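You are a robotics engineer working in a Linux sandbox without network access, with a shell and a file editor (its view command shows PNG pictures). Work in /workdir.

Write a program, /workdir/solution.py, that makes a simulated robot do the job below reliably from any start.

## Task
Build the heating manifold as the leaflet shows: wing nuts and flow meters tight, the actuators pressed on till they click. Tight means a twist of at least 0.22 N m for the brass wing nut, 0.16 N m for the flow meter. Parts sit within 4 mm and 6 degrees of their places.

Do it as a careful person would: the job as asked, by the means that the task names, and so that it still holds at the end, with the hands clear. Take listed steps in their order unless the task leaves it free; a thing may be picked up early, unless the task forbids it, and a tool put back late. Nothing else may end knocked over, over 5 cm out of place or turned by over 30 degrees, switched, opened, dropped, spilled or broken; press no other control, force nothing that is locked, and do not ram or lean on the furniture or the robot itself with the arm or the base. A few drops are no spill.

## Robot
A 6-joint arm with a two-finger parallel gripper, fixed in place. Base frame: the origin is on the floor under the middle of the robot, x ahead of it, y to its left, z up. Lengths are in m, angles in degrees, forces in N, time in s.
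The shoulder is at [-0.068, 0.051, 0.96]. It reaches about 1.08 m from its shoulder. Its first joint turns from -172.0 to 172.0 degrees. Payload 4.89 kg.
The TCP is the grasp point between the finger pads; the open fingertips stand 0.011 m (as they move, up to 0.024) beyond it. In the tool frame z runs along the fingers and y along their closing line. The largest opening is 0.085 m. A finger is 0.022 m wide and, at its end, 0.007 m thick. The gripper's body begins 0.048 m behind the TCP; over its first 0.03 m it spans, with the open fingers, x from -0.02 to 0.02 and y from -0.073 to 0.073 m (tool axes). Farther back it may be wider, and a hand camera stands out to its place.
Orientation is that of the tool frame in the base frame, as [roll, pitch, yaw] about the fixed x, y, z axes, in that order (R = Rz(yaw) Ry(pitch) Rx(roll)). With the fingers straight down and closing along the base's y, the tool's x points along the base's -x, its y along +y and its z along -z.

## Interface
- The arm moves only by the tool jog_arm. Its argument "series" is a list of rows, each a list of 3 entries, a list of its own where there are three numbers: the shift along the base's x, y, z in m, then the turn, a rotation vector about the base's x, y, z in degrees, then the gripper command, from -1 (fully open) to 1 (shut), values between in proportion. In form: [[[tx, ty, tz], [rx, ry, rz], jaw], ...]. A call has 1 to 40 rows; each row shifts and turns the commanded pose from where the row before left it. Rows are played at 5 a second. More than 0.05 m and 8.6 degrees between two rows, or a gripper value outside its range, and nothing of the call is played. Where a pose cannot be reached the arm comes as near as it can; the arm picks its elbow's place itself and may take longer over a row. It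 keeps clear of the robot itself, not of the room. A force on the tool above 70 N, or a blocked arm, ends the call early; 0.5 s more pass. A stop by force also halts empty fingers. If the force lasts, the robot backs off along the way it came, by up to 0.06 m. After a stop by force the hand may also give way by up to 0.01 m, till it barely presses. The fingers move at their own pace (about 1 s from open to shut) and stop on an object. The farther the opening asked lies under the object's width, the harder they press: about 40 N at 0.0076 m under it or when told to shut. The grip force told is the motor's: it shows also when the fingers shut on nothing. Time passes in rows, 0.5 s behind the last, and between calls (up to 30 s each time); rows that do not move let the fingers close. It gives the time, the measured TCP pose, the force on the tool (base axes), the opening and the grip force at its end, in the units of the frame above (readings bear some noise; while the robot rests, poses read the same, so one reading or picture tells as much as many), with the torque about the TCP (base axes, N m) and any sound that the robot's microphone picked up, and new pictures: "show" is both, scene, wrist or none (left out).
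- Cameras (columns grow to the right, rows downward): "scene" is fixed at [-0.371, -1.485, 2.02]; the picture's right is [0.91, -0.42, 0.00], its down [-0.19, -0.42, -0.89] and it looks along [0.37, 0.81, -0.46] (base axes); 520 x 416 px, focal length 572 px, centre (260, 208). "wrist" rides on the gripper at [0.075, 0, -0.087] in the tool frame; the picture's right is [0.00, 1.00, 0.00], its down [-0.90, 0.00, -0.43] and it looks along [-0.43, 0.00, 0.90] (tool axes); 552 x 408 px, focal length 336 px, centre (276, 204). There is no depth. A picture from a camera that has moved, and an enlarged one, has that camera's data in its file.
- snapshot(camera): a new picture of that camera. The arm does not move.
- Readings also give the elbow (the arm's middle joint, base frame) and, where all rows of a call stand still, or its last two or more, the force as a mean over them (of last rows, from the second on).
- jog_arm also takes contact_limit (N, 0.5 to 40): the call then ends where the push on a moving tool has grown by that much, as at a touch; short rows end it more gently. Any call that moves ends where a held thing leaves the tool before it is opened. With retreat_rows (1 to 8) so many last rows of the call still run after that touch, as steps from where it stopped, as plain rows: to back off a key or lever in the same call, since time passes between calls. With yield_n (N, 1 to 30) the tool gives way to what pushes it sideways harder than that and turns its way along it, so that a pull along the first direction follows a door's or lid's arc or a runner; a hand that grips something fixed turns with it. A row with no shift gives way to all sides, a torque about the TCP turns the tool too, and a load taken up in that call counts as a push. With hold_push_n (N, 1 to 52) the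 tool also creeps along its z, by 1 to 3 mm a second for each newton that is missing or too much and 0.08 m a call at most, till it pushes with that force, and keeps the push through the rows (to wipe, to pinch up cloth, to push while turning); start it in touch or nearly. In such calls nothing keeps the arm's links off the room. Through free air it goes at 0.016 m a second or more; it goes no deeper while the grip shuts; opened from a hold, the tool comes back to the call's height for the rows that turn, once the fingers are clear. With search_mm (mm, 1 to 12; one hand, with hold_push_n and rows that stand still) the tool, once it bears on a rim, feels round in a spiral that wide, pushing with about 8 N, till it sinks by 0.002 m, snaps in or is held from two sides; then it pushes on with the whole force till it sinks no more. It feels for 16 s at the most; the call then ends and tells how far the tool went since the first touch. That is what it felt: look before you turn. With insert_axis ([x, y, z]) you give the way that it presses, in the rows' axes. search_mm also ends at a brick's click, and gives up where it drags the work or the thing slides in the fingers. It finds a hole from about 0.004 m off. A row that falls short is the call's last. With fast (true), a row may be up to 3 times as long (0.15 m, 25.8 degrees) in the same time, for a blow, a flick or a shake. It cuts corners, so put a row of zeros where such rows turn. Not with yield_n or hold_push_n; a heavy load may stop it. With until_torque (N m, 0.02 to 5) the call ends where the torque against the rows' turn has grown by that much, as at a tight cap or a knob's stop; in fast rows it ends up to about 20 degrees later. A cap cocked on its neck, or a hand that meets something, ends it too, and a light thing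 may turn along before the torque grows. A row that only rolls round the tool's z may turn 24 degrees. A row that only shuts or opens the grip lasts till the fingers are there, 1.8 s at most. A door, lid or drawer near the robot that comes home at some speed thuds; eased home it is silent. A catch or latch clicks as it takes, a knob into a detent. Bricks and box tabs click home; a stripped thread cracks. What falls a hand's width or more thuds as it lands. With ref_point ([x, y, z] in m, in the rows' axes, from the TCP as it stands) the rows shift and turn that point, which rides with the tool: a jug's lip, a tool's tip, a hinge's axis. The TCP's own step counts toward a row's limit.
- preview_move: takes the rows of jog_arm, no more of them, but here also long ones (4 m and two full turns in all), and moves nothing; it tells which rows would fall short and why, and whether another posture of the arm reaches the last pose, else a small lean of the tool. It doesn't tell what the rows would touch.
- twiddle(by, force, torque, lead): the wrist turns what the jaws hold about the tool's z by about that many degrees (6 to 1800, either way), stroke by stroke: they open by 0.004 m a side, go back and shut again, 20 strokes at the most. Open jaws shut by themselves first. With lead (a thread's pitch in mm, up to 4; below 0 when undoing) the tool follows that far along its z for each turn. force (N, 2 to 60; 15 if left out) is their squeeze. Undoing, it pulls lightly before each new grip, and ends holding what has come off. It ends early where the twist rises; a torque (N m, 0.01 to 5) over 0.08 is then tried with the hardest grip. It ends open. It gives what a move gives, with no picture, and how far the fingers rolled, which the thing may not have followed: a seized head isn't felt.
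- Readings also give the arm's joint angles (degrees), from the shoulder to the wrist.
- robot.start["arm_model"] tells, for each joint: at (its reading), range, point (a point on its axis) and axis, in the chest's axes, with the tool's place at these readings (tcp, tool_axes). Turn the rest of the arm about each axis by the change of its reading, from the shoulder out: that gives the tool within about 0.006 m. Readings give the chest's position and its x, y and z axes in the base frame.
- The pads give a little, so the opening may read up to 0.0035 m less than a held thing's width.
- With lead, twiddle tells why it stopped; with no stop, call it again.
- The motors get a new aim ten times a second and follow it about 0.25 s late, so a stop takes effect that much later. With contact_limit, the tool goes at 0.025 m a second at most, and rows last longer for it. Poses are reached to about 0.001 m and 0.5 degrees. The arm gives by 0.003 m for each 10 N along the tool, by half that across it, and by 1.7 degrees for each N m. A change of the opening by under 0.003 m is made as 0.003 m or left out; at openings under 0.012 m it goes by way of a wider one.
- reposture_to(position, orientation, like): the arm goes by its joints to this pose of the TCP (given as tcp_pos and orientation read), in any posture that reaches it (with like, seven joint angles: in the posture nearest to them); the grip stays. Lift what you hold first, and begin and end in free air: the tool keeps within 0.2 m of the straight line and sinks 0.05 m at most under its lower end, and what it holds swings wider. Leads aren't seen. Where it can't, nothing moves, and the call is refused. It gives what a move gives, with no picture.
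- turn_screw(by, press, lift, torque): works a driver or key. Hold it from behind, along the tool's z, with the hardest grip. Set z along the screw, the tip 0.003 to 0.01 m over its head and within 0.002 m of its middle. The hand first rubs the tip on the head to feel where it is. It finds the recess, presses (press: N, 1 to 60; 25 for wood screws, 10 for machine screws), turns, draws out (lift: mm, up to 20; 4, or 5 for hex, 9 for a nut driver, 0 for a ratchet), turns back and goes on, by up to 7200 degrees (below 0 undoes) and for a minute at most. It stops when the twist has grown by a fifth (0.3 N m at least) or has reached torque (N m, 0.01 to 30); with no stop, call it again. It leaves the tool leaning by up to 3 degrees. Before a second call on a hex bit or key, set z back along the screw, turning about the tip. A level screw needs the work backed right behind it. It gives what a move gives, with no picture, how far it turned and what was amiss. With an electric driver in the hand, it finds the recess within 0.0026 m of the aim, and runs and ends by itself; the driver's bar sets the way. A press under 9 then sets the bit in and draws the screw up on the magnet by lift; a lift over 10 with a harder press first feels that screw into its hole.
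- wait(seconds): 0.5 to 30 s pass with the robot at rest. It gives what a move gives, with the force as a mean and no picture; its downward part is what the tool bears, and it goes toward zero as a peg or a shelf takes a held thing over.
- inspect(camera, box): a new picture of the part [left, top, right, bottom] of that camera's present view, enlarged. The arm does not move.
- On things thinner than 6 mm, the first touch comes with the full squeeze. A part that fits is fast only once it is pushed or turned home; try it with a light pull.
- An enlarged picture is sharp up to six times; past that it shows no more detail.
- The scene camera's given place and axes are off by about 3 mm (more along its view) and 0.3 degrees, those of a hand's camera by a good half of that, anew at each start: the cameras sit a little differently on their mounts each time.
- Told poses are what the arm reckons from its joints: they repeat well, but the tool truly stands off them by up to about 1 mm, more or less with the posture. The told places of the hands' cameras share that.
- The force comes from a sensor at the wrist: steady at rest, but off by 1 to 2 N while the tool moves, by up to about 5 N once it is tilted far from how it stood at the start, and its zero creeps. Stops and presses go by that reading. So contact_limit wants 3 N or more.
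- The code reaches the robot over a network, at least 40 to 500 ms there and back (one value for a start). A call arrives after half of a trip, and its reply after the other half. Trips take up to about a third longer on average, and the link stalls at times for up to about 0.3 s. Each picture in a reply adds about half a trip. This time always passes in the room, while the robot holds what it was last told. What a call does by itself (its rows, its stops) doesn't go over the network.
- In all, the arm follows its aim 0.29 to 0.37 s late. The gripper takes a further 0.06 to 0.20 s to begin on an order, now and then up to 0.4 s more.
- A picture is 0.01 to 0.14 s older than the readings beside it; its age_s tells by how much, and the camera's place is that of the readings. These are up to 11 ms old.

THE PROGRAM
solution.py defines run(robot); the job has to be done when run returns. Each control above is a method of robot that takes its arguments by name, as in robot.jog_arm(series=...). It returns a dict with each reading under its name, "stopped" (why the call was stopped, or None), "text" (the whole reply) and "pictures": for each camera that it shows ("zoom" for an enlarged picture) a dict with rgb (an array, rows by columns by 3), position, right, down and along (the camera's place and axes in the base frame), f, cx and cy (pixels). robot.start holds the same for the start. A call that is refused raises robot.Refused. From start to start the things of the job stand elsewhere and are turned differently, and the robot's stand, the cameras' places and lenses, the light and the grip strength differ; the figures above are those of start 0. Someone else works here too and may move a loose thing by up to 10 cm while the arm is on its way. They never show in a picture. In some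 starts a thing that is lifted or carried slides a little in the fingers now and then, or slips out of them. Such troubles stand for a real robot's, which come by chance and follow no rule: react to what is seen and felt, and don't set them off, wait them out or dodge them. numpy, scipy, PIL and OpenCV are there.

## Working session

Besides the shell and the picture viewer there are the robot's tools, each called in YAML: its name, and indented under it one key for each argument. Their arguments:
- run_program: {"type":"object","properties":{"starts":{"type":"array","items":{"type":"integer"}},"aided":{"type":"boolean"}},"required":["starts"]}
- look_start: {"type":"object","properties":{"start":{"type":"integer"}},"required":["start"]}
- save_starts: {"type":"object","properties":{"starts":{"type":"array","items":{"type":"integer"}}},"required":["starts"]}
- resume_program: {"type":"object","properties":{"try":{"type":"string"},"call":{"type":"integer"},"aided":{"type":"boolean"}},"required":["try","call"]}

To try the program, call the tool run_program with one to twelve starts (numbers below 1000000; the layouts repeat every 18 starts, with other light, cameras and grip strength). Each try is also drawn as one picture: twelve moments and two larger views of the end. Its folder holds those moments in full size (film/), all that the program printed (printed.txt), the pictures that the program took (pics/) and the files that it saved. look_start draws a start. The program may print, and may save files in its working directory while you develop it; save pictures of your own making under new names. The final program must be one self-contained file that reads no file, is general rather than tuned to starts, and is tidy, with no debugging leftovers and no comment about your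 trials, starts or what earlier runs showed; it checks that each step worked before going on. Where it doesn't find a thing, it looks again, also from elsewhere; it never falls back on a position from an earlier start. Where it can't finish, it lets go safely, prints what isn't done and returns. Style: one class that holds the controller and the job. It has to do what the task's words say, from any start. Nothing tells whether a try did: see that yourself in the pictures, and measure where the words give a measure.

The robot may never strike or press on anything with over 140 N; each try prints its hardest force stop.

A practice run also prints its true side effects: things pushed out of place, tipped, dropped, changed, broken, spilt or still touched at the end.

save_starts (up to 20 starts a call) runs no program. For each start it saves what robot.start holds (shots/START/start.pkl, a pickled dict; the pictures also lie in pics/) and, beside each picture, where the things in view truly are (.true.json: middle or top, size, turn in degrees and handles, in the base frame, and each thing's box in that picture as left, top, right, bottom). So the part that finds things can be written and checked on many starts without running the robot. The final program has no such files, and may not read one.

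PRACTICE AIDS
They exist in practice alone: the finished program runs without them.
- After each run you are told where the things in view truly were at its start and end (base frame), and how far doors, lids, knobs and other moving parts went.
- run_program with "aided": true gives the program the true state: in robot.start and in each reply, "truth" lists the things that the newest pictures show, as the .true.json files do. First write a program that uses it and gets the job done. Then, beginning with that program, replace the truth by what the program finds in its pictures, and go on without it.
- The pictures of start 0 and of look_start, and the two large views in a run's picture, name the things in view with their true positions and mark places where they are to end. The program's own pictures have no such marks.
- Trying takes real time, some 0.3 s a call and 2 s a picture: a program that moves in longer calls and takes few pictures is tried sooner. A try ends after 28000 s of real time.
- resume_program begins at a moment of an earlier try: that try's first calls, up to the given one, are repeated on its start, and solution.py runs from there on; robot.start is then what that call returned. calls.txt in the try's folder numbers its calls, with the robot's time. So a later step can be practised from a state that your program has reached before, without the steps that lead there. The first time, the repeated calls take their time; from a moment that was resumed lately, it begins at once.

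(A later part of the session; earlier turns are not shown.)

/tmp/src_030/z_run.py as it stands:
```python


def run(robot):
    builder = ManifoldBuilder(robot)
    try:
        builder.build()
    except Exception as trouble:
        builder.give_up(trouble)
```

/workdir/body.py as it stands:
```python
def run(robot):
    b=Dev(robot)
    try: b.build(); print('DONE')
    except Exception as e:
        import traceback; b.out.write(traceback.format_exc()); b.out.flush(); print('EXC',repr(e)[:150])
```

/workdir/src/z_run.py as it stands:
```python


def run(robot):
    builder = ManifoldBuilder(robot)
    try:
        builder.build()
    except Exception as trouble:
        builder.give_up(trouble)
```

run_program:
  starts: [36,37,38,39,40,41,42,43]
  aided: true

```text
start 36: the program ran to its end; ended at 1624 s after 647 calls; force stops 0; side effects: none; picture: runs/031_start36/film.png
truly, at the start (base frame, m): manifold frame middle [0.552, 0.66, 0.785], turned -51.0 degrees; flow bar middle [0.401, 0.459, 0.78], turned -46.0 degrees; return bar middle [0.457, 0.514, 0.78], turned -46.0 degrees; bar clamp middle [0.593, 0.342, 0.75], turned 133.0 degrees; bar clamp middle [0.644, 0.246, 0.75], turned -145.0 degrees; lock ring middle [0.166, 0.901, 0.747], turned 111.0 degrees; lock ring middle [0.424, 0.863, 0.747], turned 125.0 degrees; lock ring middle [0.215, 0.605, 0.747], turned 64.0 degrees; lock ring middle [0.256, 0.643, 0.747], turned -46.0 degrees; brass wing nut middle [0.724, 0.121, 0.748], turned 83.0 degrees; brass wing nut middle [0.712, 0.296, 0.748], turned 146.0 degrees; flow meter middle [0.284, 0.737, 0.752], turned -113.0 degrees; valve actuator middle [0.703, 0.443, 0.761], turned -110.0 degrees; flow meter middle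 [0.188, 0.711, 0.752], turned 168.0 degrees; valve actuator middle [0.77, 0.334, 0.761], turned 71.0 degrees; flow meter middle [0.492, 0.947, 0.752], turned 60.0 degrees
truly, at the end (base frame, m): manifold frame middle [0.551, 0.66, 0.785], turned -51.0 degrees; flow bar middle [0.575, 0.701, 0.794], turned -51.0 degrees; return bar middle [0.505, 0.646, 0.794], turned -51.0 degrees; bar clamp middle [0.636, 0.556, 0.809], turned -51.0 degrees; bar clamp middle [0.466, 0.766, 0.809], turned 129.0 degrees; lock ring middle [0.424, 0.863, 0.747], turned 125.0 degrees; lock ring middle [0.215, 0.605, 0.747], turned 64.0 degrees; lock ring middle [0.256, 0.643, 0.747], turned -46.0 degrees; brass wing nut middle [0.466, 0.765, 0.83], turned 70.0 degrees; brass wing nut middle [0.636, 0.555, 0.83], turned 100.0 degrees; flow meter middle [0.539, 0.747, 0.843], turned -45.0 degrees; valve actuator middle [0.703, 0.443, 0.761], turned -110.0 degrees; flow meter middle [0.57, 0.708, 0.843], turned -71.0 degrees; valve actuator middle [0.77, 0.334, 0.761], turned 71.0 degrees; flow meter middle [0.633, 0.63, 0.843], turned -125.0 degrees; valve actuator middle [0.861, 0.29, 0.761], turned 128.0 degrees
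603 t1474 GAVEUP ring no ring can be taken
625 t1542 GAVEUP ring no ring can be taken
647 t1623 GAVEUP ring no ring can be taken
EXC Trouble('no ring can be taken')

start 37: the program ran to its end; ended at 450 s after 195 calls; force stops 0; side effects: none; picture: runs/031_start37/film.png
truly, at the start (base frame, m): manifold frame middle [0.589, 0.505, 0.785], turned -44.0 degrees; flow bar middle [0.427, 0.361, 0.78], turned -45.0 degrees; return bar middle [0.482, 0.416, 0.78], turned -45.0 degrees; bar clamp middle [0.981, 0.418, 0.75], turned 48.0 degrees; bar clamp middle [0.596, 0.132, 0.75], turned -135.0 degrees; lock ring middle [0.499, 0.75, 0.747], turned -92.0 degrees; brass wing nut middle [0.703, 0.156, 0.748], turned 64.0 degrees; brass wing nut middle [0.769, 0.508, 0.748], turned -23.0 degrees; valve actuator middle [0.629, 0.206, 0.761], turned -117.0 degrees; valve actuator middle [0.743, 0.327, 0.761], turned 44.0 degrees; flow meter middle [0.183, 0.68, 0.752], turned 49.0 degrees; valve actuator middle [0.888, 0.251, 0.761], turned -50.0 degrees; valve actuator middle [0.74, 0.064, 0.761], turned -54.0 degrees; timber rest middle [0.467, 0.376, 0.75], turned -45.0 degrees
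truly, at the end (base frame, m): manifold frame middle [0.589, 0.505, 0.785], turned -44.0 degrees; flow bar middle [0.608, 0.549, 0.794], turned -44.0 degrees; return bar middle [0.546, 0.485, 0.798], turned -44.0 degrees; bar clamp middle [0.981, 0.418, 0.75], turned 48.0 degrees; bar clamp middle [0.596, 0.132, 0.75], turned -135.0 degrees; brass wing nut middle [0.703, 0.156, 0.748], turned 64.0 degrees; valve actuator middle [0.629, 0.206, 0.761], turned -117.0 degrees; flow meter middle [0.277, 0.545, 0.752], turned 1.0 degrees; valve actuator middle [0.743, 0.327, 0.761], turned 44.0 degrees; valve actuator middle [0.888, 0.251, 0.761], turned -50.0 degrees; valve actuator middle [0.74, 0.064, 0.761], turned -54.0 degrees; timber rest middle [0.467, 0.376, 0.75], turned -45.0 degrees
195 t449 GAVEUP return bar no return bar can be taken
EXC Trouble('no return bar can be taken')

start 38: the program ran to its end; ended at 1572 s after 643 calls; force stops 0; side effects: none; picture: runs/031_start38/film.png
truly, at the start (base frame, m): manifold frame middle [0.565, 0.611, 0.785], turned -45.0 degrees; flow bar middle [0.386, 0.478, 0.78], turned -48.0 degrees; return bar middle [0.443, 0.53, 0.78], turned -48.0 degrees; bar clamp middle [0.908, 0.532, 0.75], turned 19.0 degrees; bar clamp middle [0.703, 0.301, 0.75], turned -46.0 degrees; lock ring middle [0.128, 0.723, 0.747], turned 84.0 degrees; lock ring middle [0.11, 0.792, 0.747], turned -76.0 degrees; lock ring middle [0.627, 0.733, 0.747], turned -112.0 degrees; lock ring middle [0.193, 0.765, 0.747], turned -122.0 degrees; brass wing nut middle [0.608, 0.29, 0.748], turned -62.0 degrees; brass wing nut middle [0.537, 0.304, 0.748], turned 2.0 degrees; flow meter middle [0.255, 0.715, 0.752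], turned -177.0 degrees; valve actuator middle [0.791, 0.254, 0.761], turned 35.0 degrees; flow meter middle [0.515, 0.843, 0.752], turned -30.0 degrees; valve actuator middle [0.685, 0.191, 0.761], turned -56.0 degrees; flow meter middle [0.169, 0.906, 0.752], turned 31.0 degrees
truly, at the end (base frame, m): manifold frame middle [0.565, 0.611, 0.785], turned -45.0 degrees; flow bar middle [0.583, 0.655, 0.794], turned -45.0 degrees; return bar middle [0.52, 0.593, 0.794], turned -45.0 degrees; bar clamp middle [0.66, 0.516, 0.809], turned -46.0 degrees; bar clamp middle [0.47, 0.708, 0.809], turned 135.0 degrees; lock ring middle [0.542, 0.696, 0.843], turned 60.0 degrees; lock ring middle [0.293, 0.67, 0.753], turned -19.0 degrees; lock ring middle [0.216, 0.768, 0.747], turned -118.0 degrees; brass wing nut middle [0.66, 0.515, 0.83], turned 36.0 degrees; brass wing nut middle [0.47, 0.706, 0.83], turned 35.0 degrees; flow meter middle [0.542, 0.696, 0.843], turned -115.0 degrees; valve actuator middle [0.791, 0.254, 0.761], turned 35.0 degrees; flow meter middle [0.613, 0.625, 0.843], turned 38.0 degrees; valve actuator middle [0.685, 0.191, 0.761], turned -56.0 degrees; flow meter middle [0.648, 0.59, 0.843], turned -121.0 degrees; valve actuator middle [0.622, 0.405, 0.762], turned 39.0 degrees
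599 t1454 GAVEUP ring no ring can be taken
621 t1510 GAVEUP ring no ring can be taken
643 t1571 GAVEUP ring no ring can be taken
EXC Trouble('no ring can be taken')

start 39: the program ran to its end; ended at 1924 s after 814 calls; force stops 0; side effects: none; picture: runs/031_start39/film.png
truly, at the start (base frame, m): manifold frame middle [0.47, 0.612, 0.785], turned -45.0 degrees; flow bar middle [0.311, 0.473, 0.78], turned -46.0 degrees; return bar middle [0.367, 0.527, 0.78], turned -46.0 degrees; bar clamp middle [0.629, 0.363, 0.75], turned -133.0 degrees; bar clamp middle [0.548, 0.289, 0.75], turned 143.0 degrees; lock ring middle [0.254, 0.968, 0.747], turned 24.0 degrees; lock ring middle [0.106, 0.86, 0.747], turned -39.0 degrees; lock ring middle [0.485, 0.798, 0.747], turned 129.0 degrees; lock ring middle [0.266, 0.74, 0.747], turned 101.0 degrees; brass wing nut middle [0.659, 0.493, 0.748], turned -159.0 degrees; brass wing nut middle [0.641, 0.232, 0.748], turned 160.0 degrees; flow meter middle [0.066, 0.713, 0.752], turned 127.0 degrees; valve actuator middle [0.739, 0.458, 0.761], turned -94.0 degrees; flow meter middle [0.447, 0.878, 0.752], turned -76.0 degrees; valve actuator middle [0.821, 0.489, 0.761], turned 42.0 degrees; flow meter middle [0.194, 0.784, 0.752], turned -118.0 degrees
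truly, at the end (base frame, m): manifold frame middle [0.47, 0.611, 0.785], turned -45.0 degrees; flow bar middle [0.49, 0.655, 0.794], turned -45.0 degrees; return bar middle [0.426, 0.592, 0.794], turned -45.0 degrees; bar clamp middle [0.374, 0.708, 0.809], turned 134.0 degrees; bar clamp middle [0.566, 0.516, 0.809], turned -45.0 degrees; lock ring middle [0.556, 0.59, 0.843], turned 68.0 degrees; lock ring middle [0.484, 0.66, 0.843], turned -112.0 degrees; lock ring middle [0.449, 0.697, 0.843], turned 136.0 degrees; lock ring middle [0.52, 0.626, 0.843], turned 68.0 degrees; brass wing nut middle [0.375, 0.707, 0.83], turned -29.0 degrees; brass wing nut middle [0.565, 0.515, 0.83], turned 105.0 degrees; flow meter middle [0.449, 0.696, 0.843], turned 152.0 degrees; valve actuator middle [0.42, 0.598, 0.838], turned 162.0 degrees; flow meter middle [0.555, 0.59, 0.843], turned -133.0 degrees; valve actuator middle [0.455, 0.562, 0.838], turned 141.0 degrees; flow meter middle [0.484, 0.661, 0.843], turned -42.0 degrees
DONE

start 40: the program ran to its end; ended at 1707 s after 730 calls; force stops 0; side effects: none; picture: runs/031_start40/film.png
truly, at the start (base frame, m): manifold frame middle [0.541, 0.541, 0.785], turned -45.0 degrees; flow bar middle [0.35, 0.412, 0.78], turned -45.0 degrees; return bar middle [0.405, 0.468, 0.78], turned -45.0 degrees; bar clamp middle [0.58, 0.281, 0.75], turned -30.0 degrees; bar clamp middle [0.709, 0.094, 0.75], turned -154.0 degrees; lock ring middle [0.247, 0.959, 0.747], turned -171.0 degrees; lock ring middle [0.433, 0.77, 0.747], turned 118.0 degrees; lock ring middle [0.572, 0.694, 0.747], turned 55.0 degrees; lock ring middle [0.416, 0.694, 0.747], turned -15.0 degrees; brass wing nut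 middle [0.755, 0.451, 0.748], turned 166.0 degrees; brass wing nut middle [0.645, 0.181, 0.748], turned 128.0 degrees; flow meter middle [0.201, 0.76, 0.752], turned -78.0 degrees; valve actuator middle [0.838, 0.517, 0.761], turned 43.0 degrees; flow meter middle [0.239, 0.678, 0.752], turned 23.0 degrees; valve actuator middle [0.805, 0.397, 0.761], turned 128.0 degrees; flow meter middle [0.128, 0.638, 0.751], turned 167.0 degrees
truly, at the end (base frame, m): manifold frame middle [0.541, 0.541, 0.785], turned -45.0 degrees; flow bar middle [0.561, 0.584, 0.794], turned -45.0 degrees; return bar middle [0.497, 0.522, 0.794], turned -45.0 degrees; bar clamp middle [0.445, 0.637, 0.809], turned 135.0 degrees; bar clamp middle [0.635, 0.445, 0.809], turned -46.0 degrees; lock ring middle [0.626, 0.519, 0.843], turned -151.0 degrees; lock ring middle [0.554, 0.589, 0.843], turned 84.0 degrees; lock ring middle [0.52, 0.624, 0.843], turned 21.0 degrees; lock ring middle [0.591, 0.554, 0.843], turned -111.0 degrees; brass wing nut middle [0.636, 0.445, 0.83], turned 116.0 degrees; brass wing nut middle [0.446, 0.636, 0.83], turned 5.0 degrees; flow meter middle [0.555, 0.589, 0.843], turned -161.0 degrees; valve actuator middle [0.562, 0.457, 0.838], turned 129.0 degrees; flow meter middle [0.59, 0.554, 0.843], turned 90.0 degrees; valve actuator middle [0.456, 0.563, 0.838], turned 119.0 degrees; flow meter middle [0.52, 0.625, 0.843], turned 151.0 degrees
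DONE

start 41: the program ran to its end; ended at 2085 s after 935 calls; force stops 0; side effects: none; picture: runs/031_start41/film.png
truly, at the start (base frame, m): manifold frame middle [0.632, -0.229, 0.785], turned -85.0 degrees; flow bar middle [0.406, -0.243, 0.78], turned -90.0 degrees; return bar middle [0.484, -0.243, 0.78], turned -90.0 degrees; bar clamp middle [0.46, -0.484, 0.75], turned -89.0 degrees; bar clamp middle [0.442, -0.551, 0.75], turned -71.0 degrees; lock ring middle [0.541, 0.136, 0.747], turned 144.0 degrees; lock ring middle [0.546, 0.059, 0.747], turned 131.0 degrees; lock ring middle [0.853, -0.079, 0.747], turned 33.0 degrees; lock ring middle [0.763, 0.039, 0.747], turned -98.0 degrees; brass wing nut middle [0.638, -0.673, 0.748], turned -160.0 degrees; brass wing nut middle [0.518, -0.665, 0.748], turned 116.0 degrees; flow meter middle [0.473, 0.068, 0.752], turned 151.0 degrees; valve actuator middle [0.7, -0.49, 0.761], turned -73.0 degrees; flow meter middle [0.556, -0.004, 0.752], turned 10.0 degrees; valve actuator middle [0.558, -0.749, 0.761], turned -65.0 degrees; valve actuator middle [0.617, -0.563, 0.761], turned 178.0 degrees
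truly, at the end (base frame, m): manifold frame middle [0.632, -0.229, 0.785], turned -85.0 degrees; flow bar middle [0.675, -0.208, 0.794], turned -86.0 degrees; return bar middle [0.585, -0.215, 0.794], turned -86.0 degrees; bar clamp middle [0.62, -0.094, 0.809], turned 95.0 degrees; bar clamp middle [0.642, -0.364, 0.82], turned 95.0 degrees; lock ring middle [0.678, -0.25, 0.843], turned 140.0 degrees; lock ring middle [0.674, -0.2, 0.843], turned 65.0 degrees; lock ring middle [0.682, -0.3, 0.843], turned -109.0 degrees; lock ring middle [0.671, -0.15, 0.843], turned -161.0 degrees; brass wing nut middle [0.643, -0.363, 0.83], turned -112.0 degrees; brass wing nut middle [0.621, -0.094, 0.83], turned -118.0 degrees; flow meter middle [0.678, -0.25, 0.843], turned -151.0 degrees; valve actuator middle [0.592, -0.307, 0.838], turned 124.0 degrees; flow meter middle [0.682, -0.3, 0.843], turned -84.0 degrees; valve actuator middle [0.585, -0.207, 0.838], turned 56.0 degrees; flow meter middle [0.674, -0.2, 0.843], turned 157.0 degrees
DONE

start 42: the program ran to its end; ended at 1740 s after 634 calls; force stops 0; side effects: none; picture: runs/031_start42/film.png
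truly, at the start (base frame, m): manifold frame middle [0.541, 0.541, 0.785], turned -45.0 degrees; flow bar middle [0.4, 0.367, 0.78], turned -42.0 degrees; return bar middle [0.452, 0.425, 0.78], turned -42.0 degrees; bar clamp middle [0.631, 0.251, 0.75], turned -46.0 degrees; bar clamp middle [0.751, 0.263, 0.75], turned -53.0 degrees; lock ring middle [0.196, 0.751, 0.747], turned 138.0 degrees; lock ring middle [0.232, 0.519, 0.747], turned 3.0 degrees; lock ring middle [0.389, 0.933, 0.747], turned -122.0 degrees; lock ring middle [0.145, 0.869, 0.747], turned -137.0 degrees; brass wing nut middle [0.64, 0.363, 0.748], turned 37.0 degrees; brass wing nut middle [0.731, 0.355, 0.748], turned 153.0 degrees; flow meter middle [0.117, 0.709, 0.752], turned -16.0 degrees; valve actuator middle [0.922, 0.247, 0.761], turned 97.0 degrees; flow meter middle [0.239, 0.697, 0.752], turned -140.0 degrees; valve actuator middle [0.769, 0.452, 0.761], turned 145.0 degrees; flow meter middle [0.319, 0.614, 0.752], turned -145.0 degrees
truly, at the end (base frame, m): manifold frame middle [0.541, 0.541, 0.785], turned -45.0 degrees; flow bar middle [0.561, 0.585, 0.794], turned -45.0 degrees; return bar middle [0.496, 0.523, 0.794], turned -45.0 degrees; bar clamp middle [0.445, 0.638, 0.809], turned 135.0 degrees; lock ring middle [0.196, 0.751, 0.747], turned 138.0 degrees; lock ring middle [0.232, 0.519, 0.747], turned 3.0 degrees; lock ring middle [0.389, 0.933, 0.747], turned -122.0 degrees; lock ring middle [0.145, 0.869, 0.747], turned -137.0 degrees; brass wing nut middle [0.445, 0.636, 0.83], turned -27.0 degrees; flow meter middle [0.117, 0.709, 0.752], turned -16.0 degrees; valve actuator middle [0.922, 0.247, 0.761], turned 97.0 degrees; flow meter middle [0.239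, 0.697, 0.752], turned -140.0 degrees; flow meter middle [0.322, 0.609, 0.752], turned -72.0 degrees; valve actuator middle [0.855, 0.362, 0.761], turned 147.0 degrees; flow meter middle [0.467, 0.628, 0.758], turned -60.0 degrees; timber rest middle [0.439, 0.384, 0.75], turned -42.0 degrees
248 t792 GAVEUP clamp the fingers missed the clamp
580 t1602 GAVEUP meter no meter can be taken
634 t1739 GAVEUP meter no meter can be taken
EXC Trouble('no meter can be taken')

start 43: the program ran to its end; ended at 1577 s after 664 calls; force stops 0; side effects: none; picture: runs/031_start43/film.png
truly, at the start (base frame, m): manifold frame middle [0.505, 0.506, 0.785], turned -45.0 degrees; flow bar middle [0.349, 0.355, 0.78], turned -46.0 degrees; return bar middle [0.405, 0.409, 0.78], turned -46.0 degrees; bar clamp middle [0.848, 0.433, 0.75], turned -54.0 degrees; bar clamp middle [0.664, 0.239, 0.75], turned 64.0 degrees; lock ring middle [0.108, 0.654, 0.747], turned 24.0 degrees; brass wing nut middle [0.573, 0.157, 0.748], turned -66.0 degrees; brass wing nut middle [0.688, 0.346, 0.748], turned -40.0 degrees; valve actuator middle [0.814, 0.218, 0.761], turned -69.0 degrees; valve actuator middle [0.721, 0.437, 0.761], turned -141.0 degrees; flow meter middle [0.329, 0.674, 0.752], turned -117.0 degrees; valve actuator middle [0.572, 0.629, 0.761], turned -25.0 degrees; flow meter middle [0.379, 0.787, 0.752], turned 133.0 degrees; valve actuator middle [0.753, 0.122, 0.761], turned 38.0 degrees
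truly, at the end (base frame, m): manifold frame middle [0.505, 0.506, 0.785], turned -45.0 degrees; flow bar middle [0.525, 0.55, 0.794], turned -45.0 degrees; return bar middle [0.462, 0.487, 0.794], turned -45.0 degrees; bar clamp middle [0.601, 0.411, 0.809], turned 134.0 degrees; bar clamp middle [0.41, 0.602, 0.809], turned -45.0 degrees; lock ring middle [0.484, 0.591, 0.843], turned -29.0 degrees; lock ring middle [0.589, 0.485, 0.843], turned 67.0 degrees; lock ring middle [0.554, 0.52, 0.843], turned -26.0 degrees; lock ring middle [0.519, 0.556, 0.843], turned -144.0 degrees; brass wing nut middle [0.601, 0.41, 0.83], turned -121.0 degrees; brass wing nut middle [0.41, 0.601, 0.83], turned -53.0 degrees; flow meter middle [0.52, 0.555, 0.843], turned -162.0 degrees; valve actuator middle [0.421, 0.528, 0.838], turned 75.0 degrees; flow meter middle [0.484, 0.591, 0.843], turned -114.0 degrees; valve actuator middle [0.526, 0.422, 0.838], turned -14.0 degrees; flow meter middle [0.555, 0.52, 0.843], turned -58.0 degrees
DONE
```

```bash
cd /workdir && export OMP_NUM_THREADS=1 && timeout 300 python3 drops.py 031_start36 031_start37 031_start38 031_start39 031_start40 031_start41 031_start42 031_start43 | cut -c1-300
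```

```text
start36 148 nut 8/32 [ 359 -128 49 ] -> (384, -176, 45), 31: !dropped; f45; S0;
start36 169 SLIP nut -> (136, 0, 124), 0: f0; in nut;
start36 241 meter 1/40 [-259 -244 48 ] -> (-259, -226, 12), 98: !dropped; f38; in meter;
    start36 367 TROUBLE there is no clear way
start36 451 meter 10/24 [-273 -20 57 ] -> (-300, -18, 22), 121: !dropped; S0.83; S8; f38; in meter;
start36 551 ring 23/28 [-82 7 155 ] -> (-115, 26, 21), 90: !dropped; S0.79;( !no ring can be taken;)* GAVEUP ring no ring ca;
    start36 604 TROUBLE no ring can be taken
    start36 611 TROUBLE no ring can be taken
    start36 618 TROUBLE no ring can be taken
    start36 625 TROUBLE no ring can be taken
    start36 625 GAVEUP ring no ring can be taken
    start36 626 TROUBLE no ring can be taken
    start36 633 TROUBLE no ring can be taken
    start36 640 TROUBLE no ring can be taken
    start36 647 TROUBLE no ring can be taken
    start36 647 GAVEUP ring no ring can be taken
start37 37 flow bar 15/19 [-16 26 156 ] -> : !dropped; S0.50; S39; !met something by flow; S0.53; S21; f0; in flow bar;
start37 135 return bar 6/9 [-17 -45 152 ] -> : !dropped; S0.68;( !no return bar can be ;)* GAVEUP return bar no r;
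start38 53 flow bar 13/18 [-19 7 156 ] -> : !dropped; f0; in flow bar;
start38 197 nut 20/22 [135 -0 124 ] -> (136, -1, 97), 0: !dropped; f45;
start38 256 meter 20/23 [-75 45 134 ] -> (-142, 44, 87), 109: !dropped; S0.79; R2; f38; in meter;
start38 506 ring 2/22 [-346 -123 41 ] -> (-76, 45, 102), 0: !dropped; f0; in ring;
start38 537 ring 27/29 [-25 45 166 ] -> (-69, 71, 13), 180: !dropped; S0.55; S8;
start38 571 SLIP ring -> (-232, -152, 12), 90:( !no ring can be taken;)* GAVEUP ring no ring ca;
    start38 600 TROUBLE no ring can be taken
    start38 607 TROUBLE no ring can be taken
    start38 614 TROUBLE no ring can be taken
    start38 621 TROUBLE no ring can be taken
    start38 621 GAVEUP ring no ring can be taken
    start38 622 TROUBLE no ring can be taken
    start38 629 TROUBLE no ring can be taken
    start38 636 TROUBLE no ring can be taken
    start38 643 TROUBLE no ring can be taken
    start38 643 GAVEUP ring no ring can be taken
start39 37 flow bar 1/18 [ -14 -209 102 ] -> : !dropped; f0; in flow bar;
start39 110 SLIP nut -> (255, -98, 5), 119: S7; S0; f0; in nut;
start39 237 SLIP nut -> (281, -58, 9), 0: f0; in nut;
start39 357 meter 4/32 [-331 -46 52 ] -> (-24, 44, 134), 0: !dropped; f45; in meter;
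start39 421 meter 30/37 [ 6 67 179 ] -> (-133, 133, 10), 98: !dropped; S8; f45; in meter;
start39 500 meter 19/23 [-301 -113 45 ] -> (74, 44, 133), 0: !dropped; f45; in meter;
start39 565 ring 11/22 [-225 -9 111 ] -> : !dropped; f0; in ring;
start39 663 actuator 24/30 [-14 -83 146 ] -> (59, -106, 21), 94: !dropped; S0.69; R1; f45; in actuator;
start39 747 actuator 12/26 [319 101 55 ] -> (211, 99, 20), 90: !dropped; f31; in actuator;
start40 90 clamp 34/45 [-41 127 102 ] -> (-26, 128, 13), 3: !dropped; f15; in clamp;
start40 231 nut 7/28 [220 -95 45 ] -> (134, 0, 123), 0: !dropped; f0; in nut;
start40 341 meter 4/36 [-349 -66 49 ] -> (-24, 44, 135), 1: !dropped; f45; in meter;
start40 406 meter 3/50 [-300 -91 49 ] -> (24, 45, 135), 1: !dropped; f38; in meter;
    start40 534 TROUBLE the fingers missed the ring
start40 548 ring 10/23 [121 120 57 ] -> (-25, 44, 166), 0: !dropped; f0; in ring;
start40 696 actuator 0/31 [225 193 56 ] -> (75, -46, 130), 0: !dropped; f38; in actuator;
start41 64 return bar 9/10 [-17 -45 152 ] -> : !dropped; f0; !missed clamp; f0; in clamp;
start41 117 clamp 22/27 [153 -21 104 ] -> (185, -3, 41), 90: !dropped;( S0;)* !met something by clam; S8; S0; S45; f0; in clamp;
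start41 279 nut 4/13 [ 81 -25 196 ] -> (-1, 23, 14), 90: !dropped; S0.63; R25; f30; S0;
start41 344 SLIP nut -> (134, 0, 97), 0: f0; in nut;
start41 415 meter 5/25 [-264 -83 74 ] -> (-144, -119, 11), 98: !dropped; f45; in meter;
start41 559 meter 27/35 [ 216 -102 73 ] -> (155, -127, 10), 98: !dropped; S24; f45; in meter;
start41 637 ring 12/15 [-75 45 166 ] -> (-542, 359, 6), 0: !dropped; f0; in ring;
start41 705 ring 6/22 [-261 -27 88 ] -> (-25, 44, 102), 0: !dropped; f0; in ring;
start41 810 actuator 21/23 [ 376 -124 46 ] -> (316, -199, 21), 90: !dropped; f45; in actuator;
    start42 98 TROUBLE the fingers missed the clamp
start42 112 clamp 28/30 [135 0 112 ] -> (135, 0, 68), 0: !dropped; S45; !missed clamp; S30; S22;( S30;)*( S22;)* S30; !no clamp got to its s; S22; S30;( S22;)* !missed clamp; S52; S36; S45;( S30;)* S36; !missed clamp; GAVEUP clamp missed cl;
start42 255 SLIP nut -> (212, -55, 6), 119: f45; f30;
start42 287 nut 24/36 [-26 -1 106 ] -> (-39, -6, 17), 0: !dropped; S0.62; R10; f0; in nut;
start42 468 meter 17/23 [-127 22 149 ] -> : !dropped; S0.58; !no meter can be taken; R37; !missed meter; S0.61;( !no meter can be taken;)* GAVEUP meter no meter ;
    start42 581 TROUBLE no meter can be taken
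    start42 588 TROUBLE no meter can be taken
    start42 595 TROUBLE no meter can be taken
    start42 607 TROUBLE the fingers missed the meter
    start42 634 TROUBLE no meter can be taken
    start42 634 GAVEUP meter no meter can be taken
start43 37 flow bar 3/18 [ -5 -180 143 ] -> : !dropped; f0; in flow bar;
start43 248 meter 10/22 [-167 -13 141 ] -> (-305, -100, 11), 98: !dropped; f38; in meter;
start43 348 meter 7/25 [-172 110 116 ] -> (277, -140, 71), 97: !dropped; R15; f45; in meter;
start43 507 ring 2/22 [-258 -115 42 ] -> (-25, 45, 102), 0: !dropped; f0; in ring;
    start43 585 TROUBLE the actuator is not where it was
```

```bash
cd /workdir && ls && wc -l src/*.py && cat mk.py && ls runs | tail -20
```

```text
base.py
body.py
body2.py
body3.py
cams.pkl
cams1.pkl
col.py
crop.py
dev.py
drops.py
hooks.py
lay.py
lg.py
maps.py
meas.py
mk.py
mm.py
mont.py
nts.py
oo.py
pics
runs
sf1.py
sf2.py
sf3.py
shapefit.py
shots
slips.py
solution.py
src
sst.py
st.py
start0
stats.py
t1.py
t2.py
t3.py
taps.py
tbase.py
tcarry.py
tdet.py
tdet2.py
tih.py
tih2.py
tim.py
tplan.py
tplan2.py
tstray.py
vv.py
   140 src/a_geometry.py
   180 src/b_shapes.py
   155 src/c_vision.py
   329 src/d_search.py
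   220 src/e_arm.py
   226 src/f_grips.py
   869 src/g_job.py
     8 src/z_run.py
  2127 total
# mk.py [body.py [state]] -> solution.py ; body files add dev hooks and define run(); no argument: the final file
import sys,glob,ast
s=''.join(open(f).read() for f in sorted(glob.glob('/workdir/src/[a-y]_*.py')))
if len(sys.argv)>1:
    s+=open('/workdir/hooks.py').read()+open(sys.argv[1]).read()
    if len(sys.argv)>2:
        import base64; s+='\nSTATE=%r\n'%base64.b64encode(open(sys.argv[2],'rb').read())
else:
    s+=open('/workdir/src/z_run.py').read()
    gone={k for n in ast.walk(ast.parse(s)) if isinstance(n,ast.Expr) and isinstance(n.value,ast.Call) and getattr(n.value.func,'attr','') in('note','checkpoint') for k in range(n.lineno,n.end_lineno+1)}
    s=''.join(l for k,l in enumerate(s.splitlines(True),1) if k not in gone)
open('/workdir/solution.py','w').write(s); compile(s,'solution.py','exec')
029_start15
029_start17
029_start2
029_start8
030_start26
030_start27
030_start29
030_start30
030_start31
030_start32
030_start33
030_start35
031_start36
031_start37
031_start38
031_start39
031_start40
031_start41
031_start42
031_start43
```

```bash
cd /workdir && cat src/a_geometry.py src/b_shapes.py
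```

```text
"""Builds the heating manifold of the leaflet with one arm and its wrist camera.

Every part is a set of coloured convex solids. The same shapes are fitted to the
pictures and used to plan grips that keep the hand clear of everything else.
Poses are 4 x 4 matrices in metres; the shapes are written in millimetres.
"""
import collections
import contextlib
import functools
import itertools
from types import SimpleNamespace

import cv2
import numpy as np
from scipy.ndimage import map_coordinates, maximum_filter1d
from scipy.sparse.csgraph import shortest_path
from scipy.spatial import ConvexHull
from scipy.spatial.distance import cdist
from scipy.spatial.transform import Rotation

MM = 0.001
X, Y, Z = np.eye(3)
BENCH = 0.74


# ------------------------------------------------------------------- geometry

def unit(v):
    return v / np.linalg.norm(v, axis=-1, keepdims=True)


def spin(axis, degrees):
    return Rotation.from_rotvec(np.radians(degrees) * np.asarray(axis, float)).as_matrix()


def pose(position=(0, 0, 0), rotation=np.eye(3)):
    result = np.eye(4)
    result[:3, :3], result[:3, 3] = rotation, position
    return result


def inverse(p):
    return pose(-p[:3, :3].T @ p[:3, 3], p[:3, :3].T)


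def apply(p, points):
    return np.asarray(points) @ p[:3, :3].T + p[:3, 3]


def shifted(p, shift):
    return pose(p[:3, 3] + shift, p[:3, :3])


def turn_between(a, b):
    """The rotation vector, in degrees, that takes pose a to pose b."""
    return Rotation.from_matrix(b[:3, :3] @ a[:3, :3].T).as_rotvec(degrees=True)


def angle(a, b):
    return np.degrees(np.arccos(np.clip(unit(a) @ unit(b), -1, 1)))


def heading(v):
    return np.degrees(np.arctan2(v[1], v[0]))


def toward(degrees):
    return spin(Z, degrees) @ X


def flat(v):
    return np.asarray(v) * (1, 1, 0)


def ramp(x, low, high):
    return np.clip((x - low) / (high - low), 0, 1)


def solid(points, colour):
    """A convex solid with its face planes, and its edges with the normals beside each."""
    hull = ConvexHull(np.asarray(points, float) * MM)
    edges = []
    for i, neighbours in enumerate(hull.neighbors):
        for k, j in enumerate(neighbours):
            normals = hull.equations[[i, j], :3]
            if i < j and normals[0] @ normals[1] < 0.99999:
                edges.append([*hull.points[np.delete(hull.simplices[i], k)], *normals])
    corners = hull.points[hull.vertices]
    centre = (corners.min(0) + corners.max(0)) / 2
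    return SimpleNamespace(
        colour=colour, corners=corners, edges=np.array(edges), centre=centre,
        radius=np.linalg.norm(corners - centre, axis=1).max(),
        planes=np.unique(hull.equations.round(7) + 0.0, axis=0))


def carried(solids, where):
    """The solids as they stand at a pose."""
    turn, moved = where[:3, :3].T, []
    for s in solids:
        normals = s.planes[:, :3] @ turn
        moved.append(SimpleNamespace(
            colour=s.colour, radius=s.radius, corners=apply(where, s.corners), centre=apply(where, s.centre),
            edges=np.concatenate([apply(where, s.edges[:, :2]), s.edges[:, 2:] @ turn], axis=1),
            planes=np.c_[normals, s.planes[:, 3] - normals @ where[:3, 3]]))
    return moved


def box(xs, ys, zs, colour, bevel=0.0):
    corners = np.array(list(itertools.product(xs, ys, zs)), float)
    inward = np.sign(corners.mean(0) - corners) * bevel
    return solid(np.vstack([corners + inward * (1 - axis) for axis in np.eye(3)]), colour)


def lathe(profile, colour, sides=24, at=(0, 0, 0), axes=np.eye(3), phase=0.0):
    """A turned solid from its (radius, height) pairs."""
    turns = np.radians(phase + np.arange(sides) * 360 / sides)
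    points = [(r * np.cos(t), r * np.sin(t), z) for r, z in profile for t in turns]
    return solid(np.array(points) @ axes.T + at, colour)


def rod(radius, bottom, top, colour, **how):
    return lathe([(radius, bottom), (radius, top)], colour, **how)


def first_hit(eye, rays, scene):
    """The depth at which each ray first meets the (solids, pose) pairs, and the colour there."""
    depth, colour = np.full(len(rays), np.inf), np.full(len(rays), "", dtype="U8")
    for solids, where in scene:
        start, ways = (eye - where[:3, 3]) @ where[:3, :3], rays @ where[:3, :3]
        solids = [s for s in solids if s.colour != "glass"]
        offsets = np.array([s.centre for s in solids]) - start
        passing = (offsets @ ways.T) ** 2 > (np.sum(offsets ** 2, 1) - [s.radius ** 2 for s in solids])[:, None]
        for k in np.flatnonzero(passing.any(1)):
            near, planes = np.flatnonzero(passing[k]), solids[k].planes
            slope = planes[:, :3] @ ways[near].T + 1e-12
            reach = -(planes[:, :3] @ start + planes[:, 3])[:, None] / slope
            enter = np.where(slope < 0, reach, 0).max(0)
            hit = (enter < np.where(slope > 0, reach, np.inf).min(0)) & (enter < depth[near])
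            depth[near[hit]], colour[near[hit]] = enter[hit], solids[k].colour
    return depth, colour


# --------------------------------------------------------------------- shapes

SIDES = (-1, 1)
ALONG_X = np.c_[Y, Z, X]
STUDS = (-135, 135)
PORTS = (-75, -25, 25, 75)
HOLES = (-82.5, -27.5, 27.5, 82.5)


def frame_shape():
    solids = [box((-160, 160), (-85, 85), (0, 6.5), "steel"),
              box((-109.6, 109.6), (67.5, 82.7), (6.5, 6.8), "red"),
              box((-109.6, 109.6), (-82.7, -67.5), (6.5, 6.8), "blue")]
    for x in STUDS:
        xs = (x - 10, x + 10)
        solids += [box(xs, (-73.7, 73.7), (6.5, 34), "dark", 0.3), rod(4, 52, 88.7, "light", sides=12, at=(x, 0, 0))]
        solids += [box(xs, ys, (34, 52), "dark", 1.2) for ys in ((-73.7, -64.2), (-26, 26), (64.2, 73.7))]
    return solids


def bar_shape(colour):
    lengthwise = {"at": (0, 0, 18), "axes": ALONG_X}
    solids = [box((-148, 148), (-18, 18), (0, 36), "steel", 1.5),
              box((-117.8, -98.5), (-11.65, 11.65), (36, 36.2), colour),
              box((-191.2, -178.7), (-22.5, 22.5), (44.5, 56.5), colour, 2.5),
              rod(15, -205, -161.7, "steel", sides=12, **lengthwise),
              rod(10.3, 161.7, 171, "brass", sides=6, **lengthwise)]
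    solids += [rod(22, 148 * k, 161.7 * k, "brass", sides=8, **lengthwise) for k in SIDES]
    for x in PORTS:
        solids += [rod(radius, bottom, top, "brass", sides=8, at=(x, 0, 0)) for radius, bottom, top in ((9.5, -8, 0), (6.3, -16, -8))]
        if colour == "red":
            solids += [rod(11.6, 36, 44.75, "brass", sides=6, at=(x, 0, 0), phase=30),
                       rod(6.5, 44.75, 44.9, "bore", sides=12, at=(x, 0, 0))]
        else:
            solids.append(rod(11.1, 36, 43.4, "light", at=(x, 0, 0)))
    return solids


def clamp_shape():
    return [box((-9.7, 9.7), (-70.6, 70.6), (10, 20), "black"), rod(5, 20, 20.1, "dark", sides=16),
            *(box((-9.7, 9.7), (65 * k, 70.6 * k), (0, 10), "black") for k in SIDES)]


def nut_shape():
    wing = [(7.2, 2.5), (12, 4.2), (19.3, 14), (18.6, 20.2), (17, 22), (14.3, 22.5), (10.5, 21.4), (6.5, 11.5)]
    return [rod(8.32, 0, 11.05, "brass"),
            *(solid([(k * r, j * 1.74, z) for r, z in wing for j in SIDES], "brass") for k in SIDES)]


def meter_shape():
    return [lathe([(4.94, 0), (5.94, 1), (5.94, 8.5)], "brass", 12),
            lathe([(12.4, 8.5), (12.9, 9), (12.9, 22.8), (12.4, 23.3)], "brass", 12),
            rod(7.5, 23.3, 64, "glass", sides=12), rod(4.9, 50.3, 53.9, "pink", sides=12)]


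def actuator_shape():
    return [rod(19.07, 0, 8.8, "grey"), rod(9.65, 52.7, 56, "blue"),
            lathe([(18.8, 8.8), (21.45, 11.8), (21.45, 46), (18.3, 52), (17.4, 52.7)], "white")]


def timber_shape():
    return [box((-104.6, 104.6), (-8.2, 8.2), (0, 5.5), "wood"),
            *(box((104.6 * k, 125.6 * k), (-67.5, 67.5), (0, 20), "wood") for k in SIDES)]


def holder_shape():
    return [box((-107.7, 107.7), (-22.6, 22.6), (0, 15), "wood"),
            *(rod(6.6, 15, 15.1, "dark", sides=12, at=(x, 0, 0)) for x in HOLES)]


def leaflet_shape():
    return [solid([(x, y + k, z) for x in (-210, 210) for y, z in ((0, 0), (135, 265)) for k in (0, 3)], "white"),
            box((-210, 210), (3, 190), (0, 1), "paper")]


def carton_shape():
    return [box((-70, 70), (-50, 50), (0, 89), "card"), box((-70, 70), (-19.4, 19.4), (89, 89.2), "blue"),
            *(box((-70, 70), (50 * k, 50.2 * k), (27.5, 62.3), "blue") for k in SIDES)]


def resting(middle, tilt=0.0, axis=X):
    """How a thing rests: tilted about an axis, its point (0, 0, middle[0]) at the height middle[1]."""
    rotation = spin(axis, tilt)
    return pose((Z * middle[1] - rotation @ Z * middle[0]) * MM, rotation)


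def grounded(name, where):
    """How a thing rests if it keeps the tilt that it has at a pose."""
    return pose(-Z * (KINDS[name].corners @ where[2, :3]).min(), where[:3, :3])


def as_resting(name, where):
    """Of the poses that a thing's symmetry makes the same, the one that is most like its ways of resting."""
    twins = (where @ pose(rotation=spin(Z, a)) for a in range(0, 360, KINDS[name].symmetry or 1))
    return max(twins, key=lambda twin: sum(twin[2, :3] @ rest[2, :3] for rest in KINDS[name].rests))


def kind(solids, key, rests, count=1, symmetry=360):
    """key: the colour that gives it away. symmetry: the turn about its z that changes nothing."""
    return SimpleNamespace(solids=solids, key=key, rests=rests, count=count, symmetry=symmetry,
                           corners=np.vstack([s.corners for s in solids]))


UPRIGHT = np.eye(4)
KINDS = {
    "frame": kind(frame_shape(), "blue", [UPRIGHT]),
    "flow bar": kind(bar_shape("red"), "red", [resting((0, 20))]),
    "return bar": kind(bar_shape("blue"), "blue", [resting((0, 20))]),
    "timber": kind(timber_shape(), "wood", [UPRIGHT], symmetry=180),
    "leaflet": kind(leaflet_shape(), "white", [UPRIGHT]),
    "carton": kind(carton_shape(), "blue", [UPRIGHT], symmetry=180),
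    "holder": kind(holder_shape(), "wood", [UPRIGHT], symmetry=180),
    "actuator": kind(actuator_shape(), "white", [resting((28, 21.5), 90), UPRIGHT], 4, 0),
    "clamp": kind(clamp_shape(), "black", [UPRIGHT, resting((10, 9.7), 90, Y), resting((10, 10), 180, Y)], 2, 180),
    "ring": kind([rod(14.5, 0, 15, "red", sides=16)], "red", [UPRIGHT, resting((7.5, 14.3), 90)], 4, 0),
    "meter": kind(meter_shape(), "brass", [resting((16, 13.8), 98), UPRIGHT], 4, 0),
    "nut": kind(nut_shape(), "brass", [resting((11, 8.4), 90), UPRIGHT], 2, 180),
}


def seats(base, places, rim, rest, lean):
    """Where a kind of part belongs on its base. It meets its mate at the height rim and drops on to the height rest."""
    return SimpleNamespace(base=base, places=np.array(places) * MM, rim=rim * MM, rest=rest * MM, lean=lean)


# A lying nut may roll till a wing tip meets the bench, or tip over onto the tops of its wings.
NUT_ROLL = 20
NUT_LIES = [*(resting((11, 8.4), 90) @ pose(rotation=spin(Z, roll)) for roll in (0, -NUT_ROLL, NUT_ROLL)), resting((11, 7.2), 119)]
MOST_LEAN = 62
BARS, SMALL = ("flow bar", "return bar"), ("clamp", "nut", "meter", "ring", "actuator")

# The leaflet's steps, in their order. lean: the most degrees that the hand may lean there.
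STEPS = {
    "flow bar": seats("frame", [(0, 45, 34)], 18, 0, 5),
    "return bar": seats("frame", [(0, -45, 34)], 18, 0, 5),
    "clamp": seats("frame", [(x, 0, 60) for x in STUDS], 18.7, 0, 25),
    "nut": seats("frame", [(x, 0, 80) for x in STUDS], 9, 6.2, MOST_LEAN),
    "meter": seats("flow bar", [(x, 0, 37.2) for x in PORTS], 7.5, 4.8, MOST_LEAN),
    "ring": seats("flow bar", [(x, 0, 60.5) for x in PORTS], 40.7, 0, 35),
    "actuator": seats("return bar", [(x, 0, 36) for x in PORTS], 7.4, 1.7, MOST_LEAN),
}

# How a part may be put down to be taken anew, the handiest first: its way of resting,
# and the degrees by which it is still tipped when the fingers let it drop into that.
STOPOVERS = {
    "flow bar": ((0, 30), (0, -30), (0, 36), (0, -36), (0, 0)),
    "return bar": ((0, 30), (0, -30), (0, 36), (0, -36), (0, 0)),
    "clamp": ((0, 0), (0, 45), (0, 60), (1, 0), (2, 0)),
    "nut": ((1, 0), (1, 31), (0, 0), (0, 40)),
    "meter": ((0, 0),),
    "ring": ((0, 0), (1, 0)),
    "actuator": ((1, 0), (0, 0)),
}

# The degrees from the rim to the seat; the twist to give, in N m; where the fingertips pinch, and how wide.
THREADS = {
    "nut": SimpleNamespace(degrees=2100, twist=0.34, tips=5 * MM, width=38.3 * MM),
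    "meter": SimpleNamespace(degrees=1060, twist=0.26, tips=11 * MM, width=25.4 * MM),
}


def tip_reach(opening):
    """How far the fingertips stand beyond the TCP."""
    return (11 + 57.1 * (np.sqrt(1 - (opening / MM / 114.2 - 0.103) ** 2) - 0.767)) * MM


@functools.lru_cache(maxsize=None)
def hand_shape(opening_mm):
    """The gripper, its camera and the last arm link, in the tool frame."""
    w, tip = opening_mm / 2, tip_reach(opening_mm * MM) / MM
    finger = [[(11, w, tip), (11, w + 7, tip), (11, w, tip - 38), (11, w + 7, tip - 38)],
              [(8, w + 7, tip - 5), (8, w + 13, tip - 7), (13, w + 7, tip - 38), (13, w + 15, tip - 36)],
              [(19, w + 3, tip - 41), (19, w + 12, tip - 40), (19, w + 14, tip - 46), (19, 20, -80), (19, 8, -76)],
              [(14, w + 7, tip - 38), (14, w + 29, tip - 44), (14, w + 32, tip - 51),
               (14, 67, -66), (14, 66, -92), (14, 30, -92)]]
    solids = [solid([(i * x, k * y, z) for x, y, z in part for i in SIDES], "hand") for part in finger for k in SIDES]
    return solids + [box((-21, 21), (-42, 42), (-96, -56), "hand"), rod(40, -242, -94, "hand", sides=12),
                     box((-58, -30), (-17, 17), (-120, -78), "hand"), box((30, 96), (-17, 17), (-135, -79), "lens")]
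```

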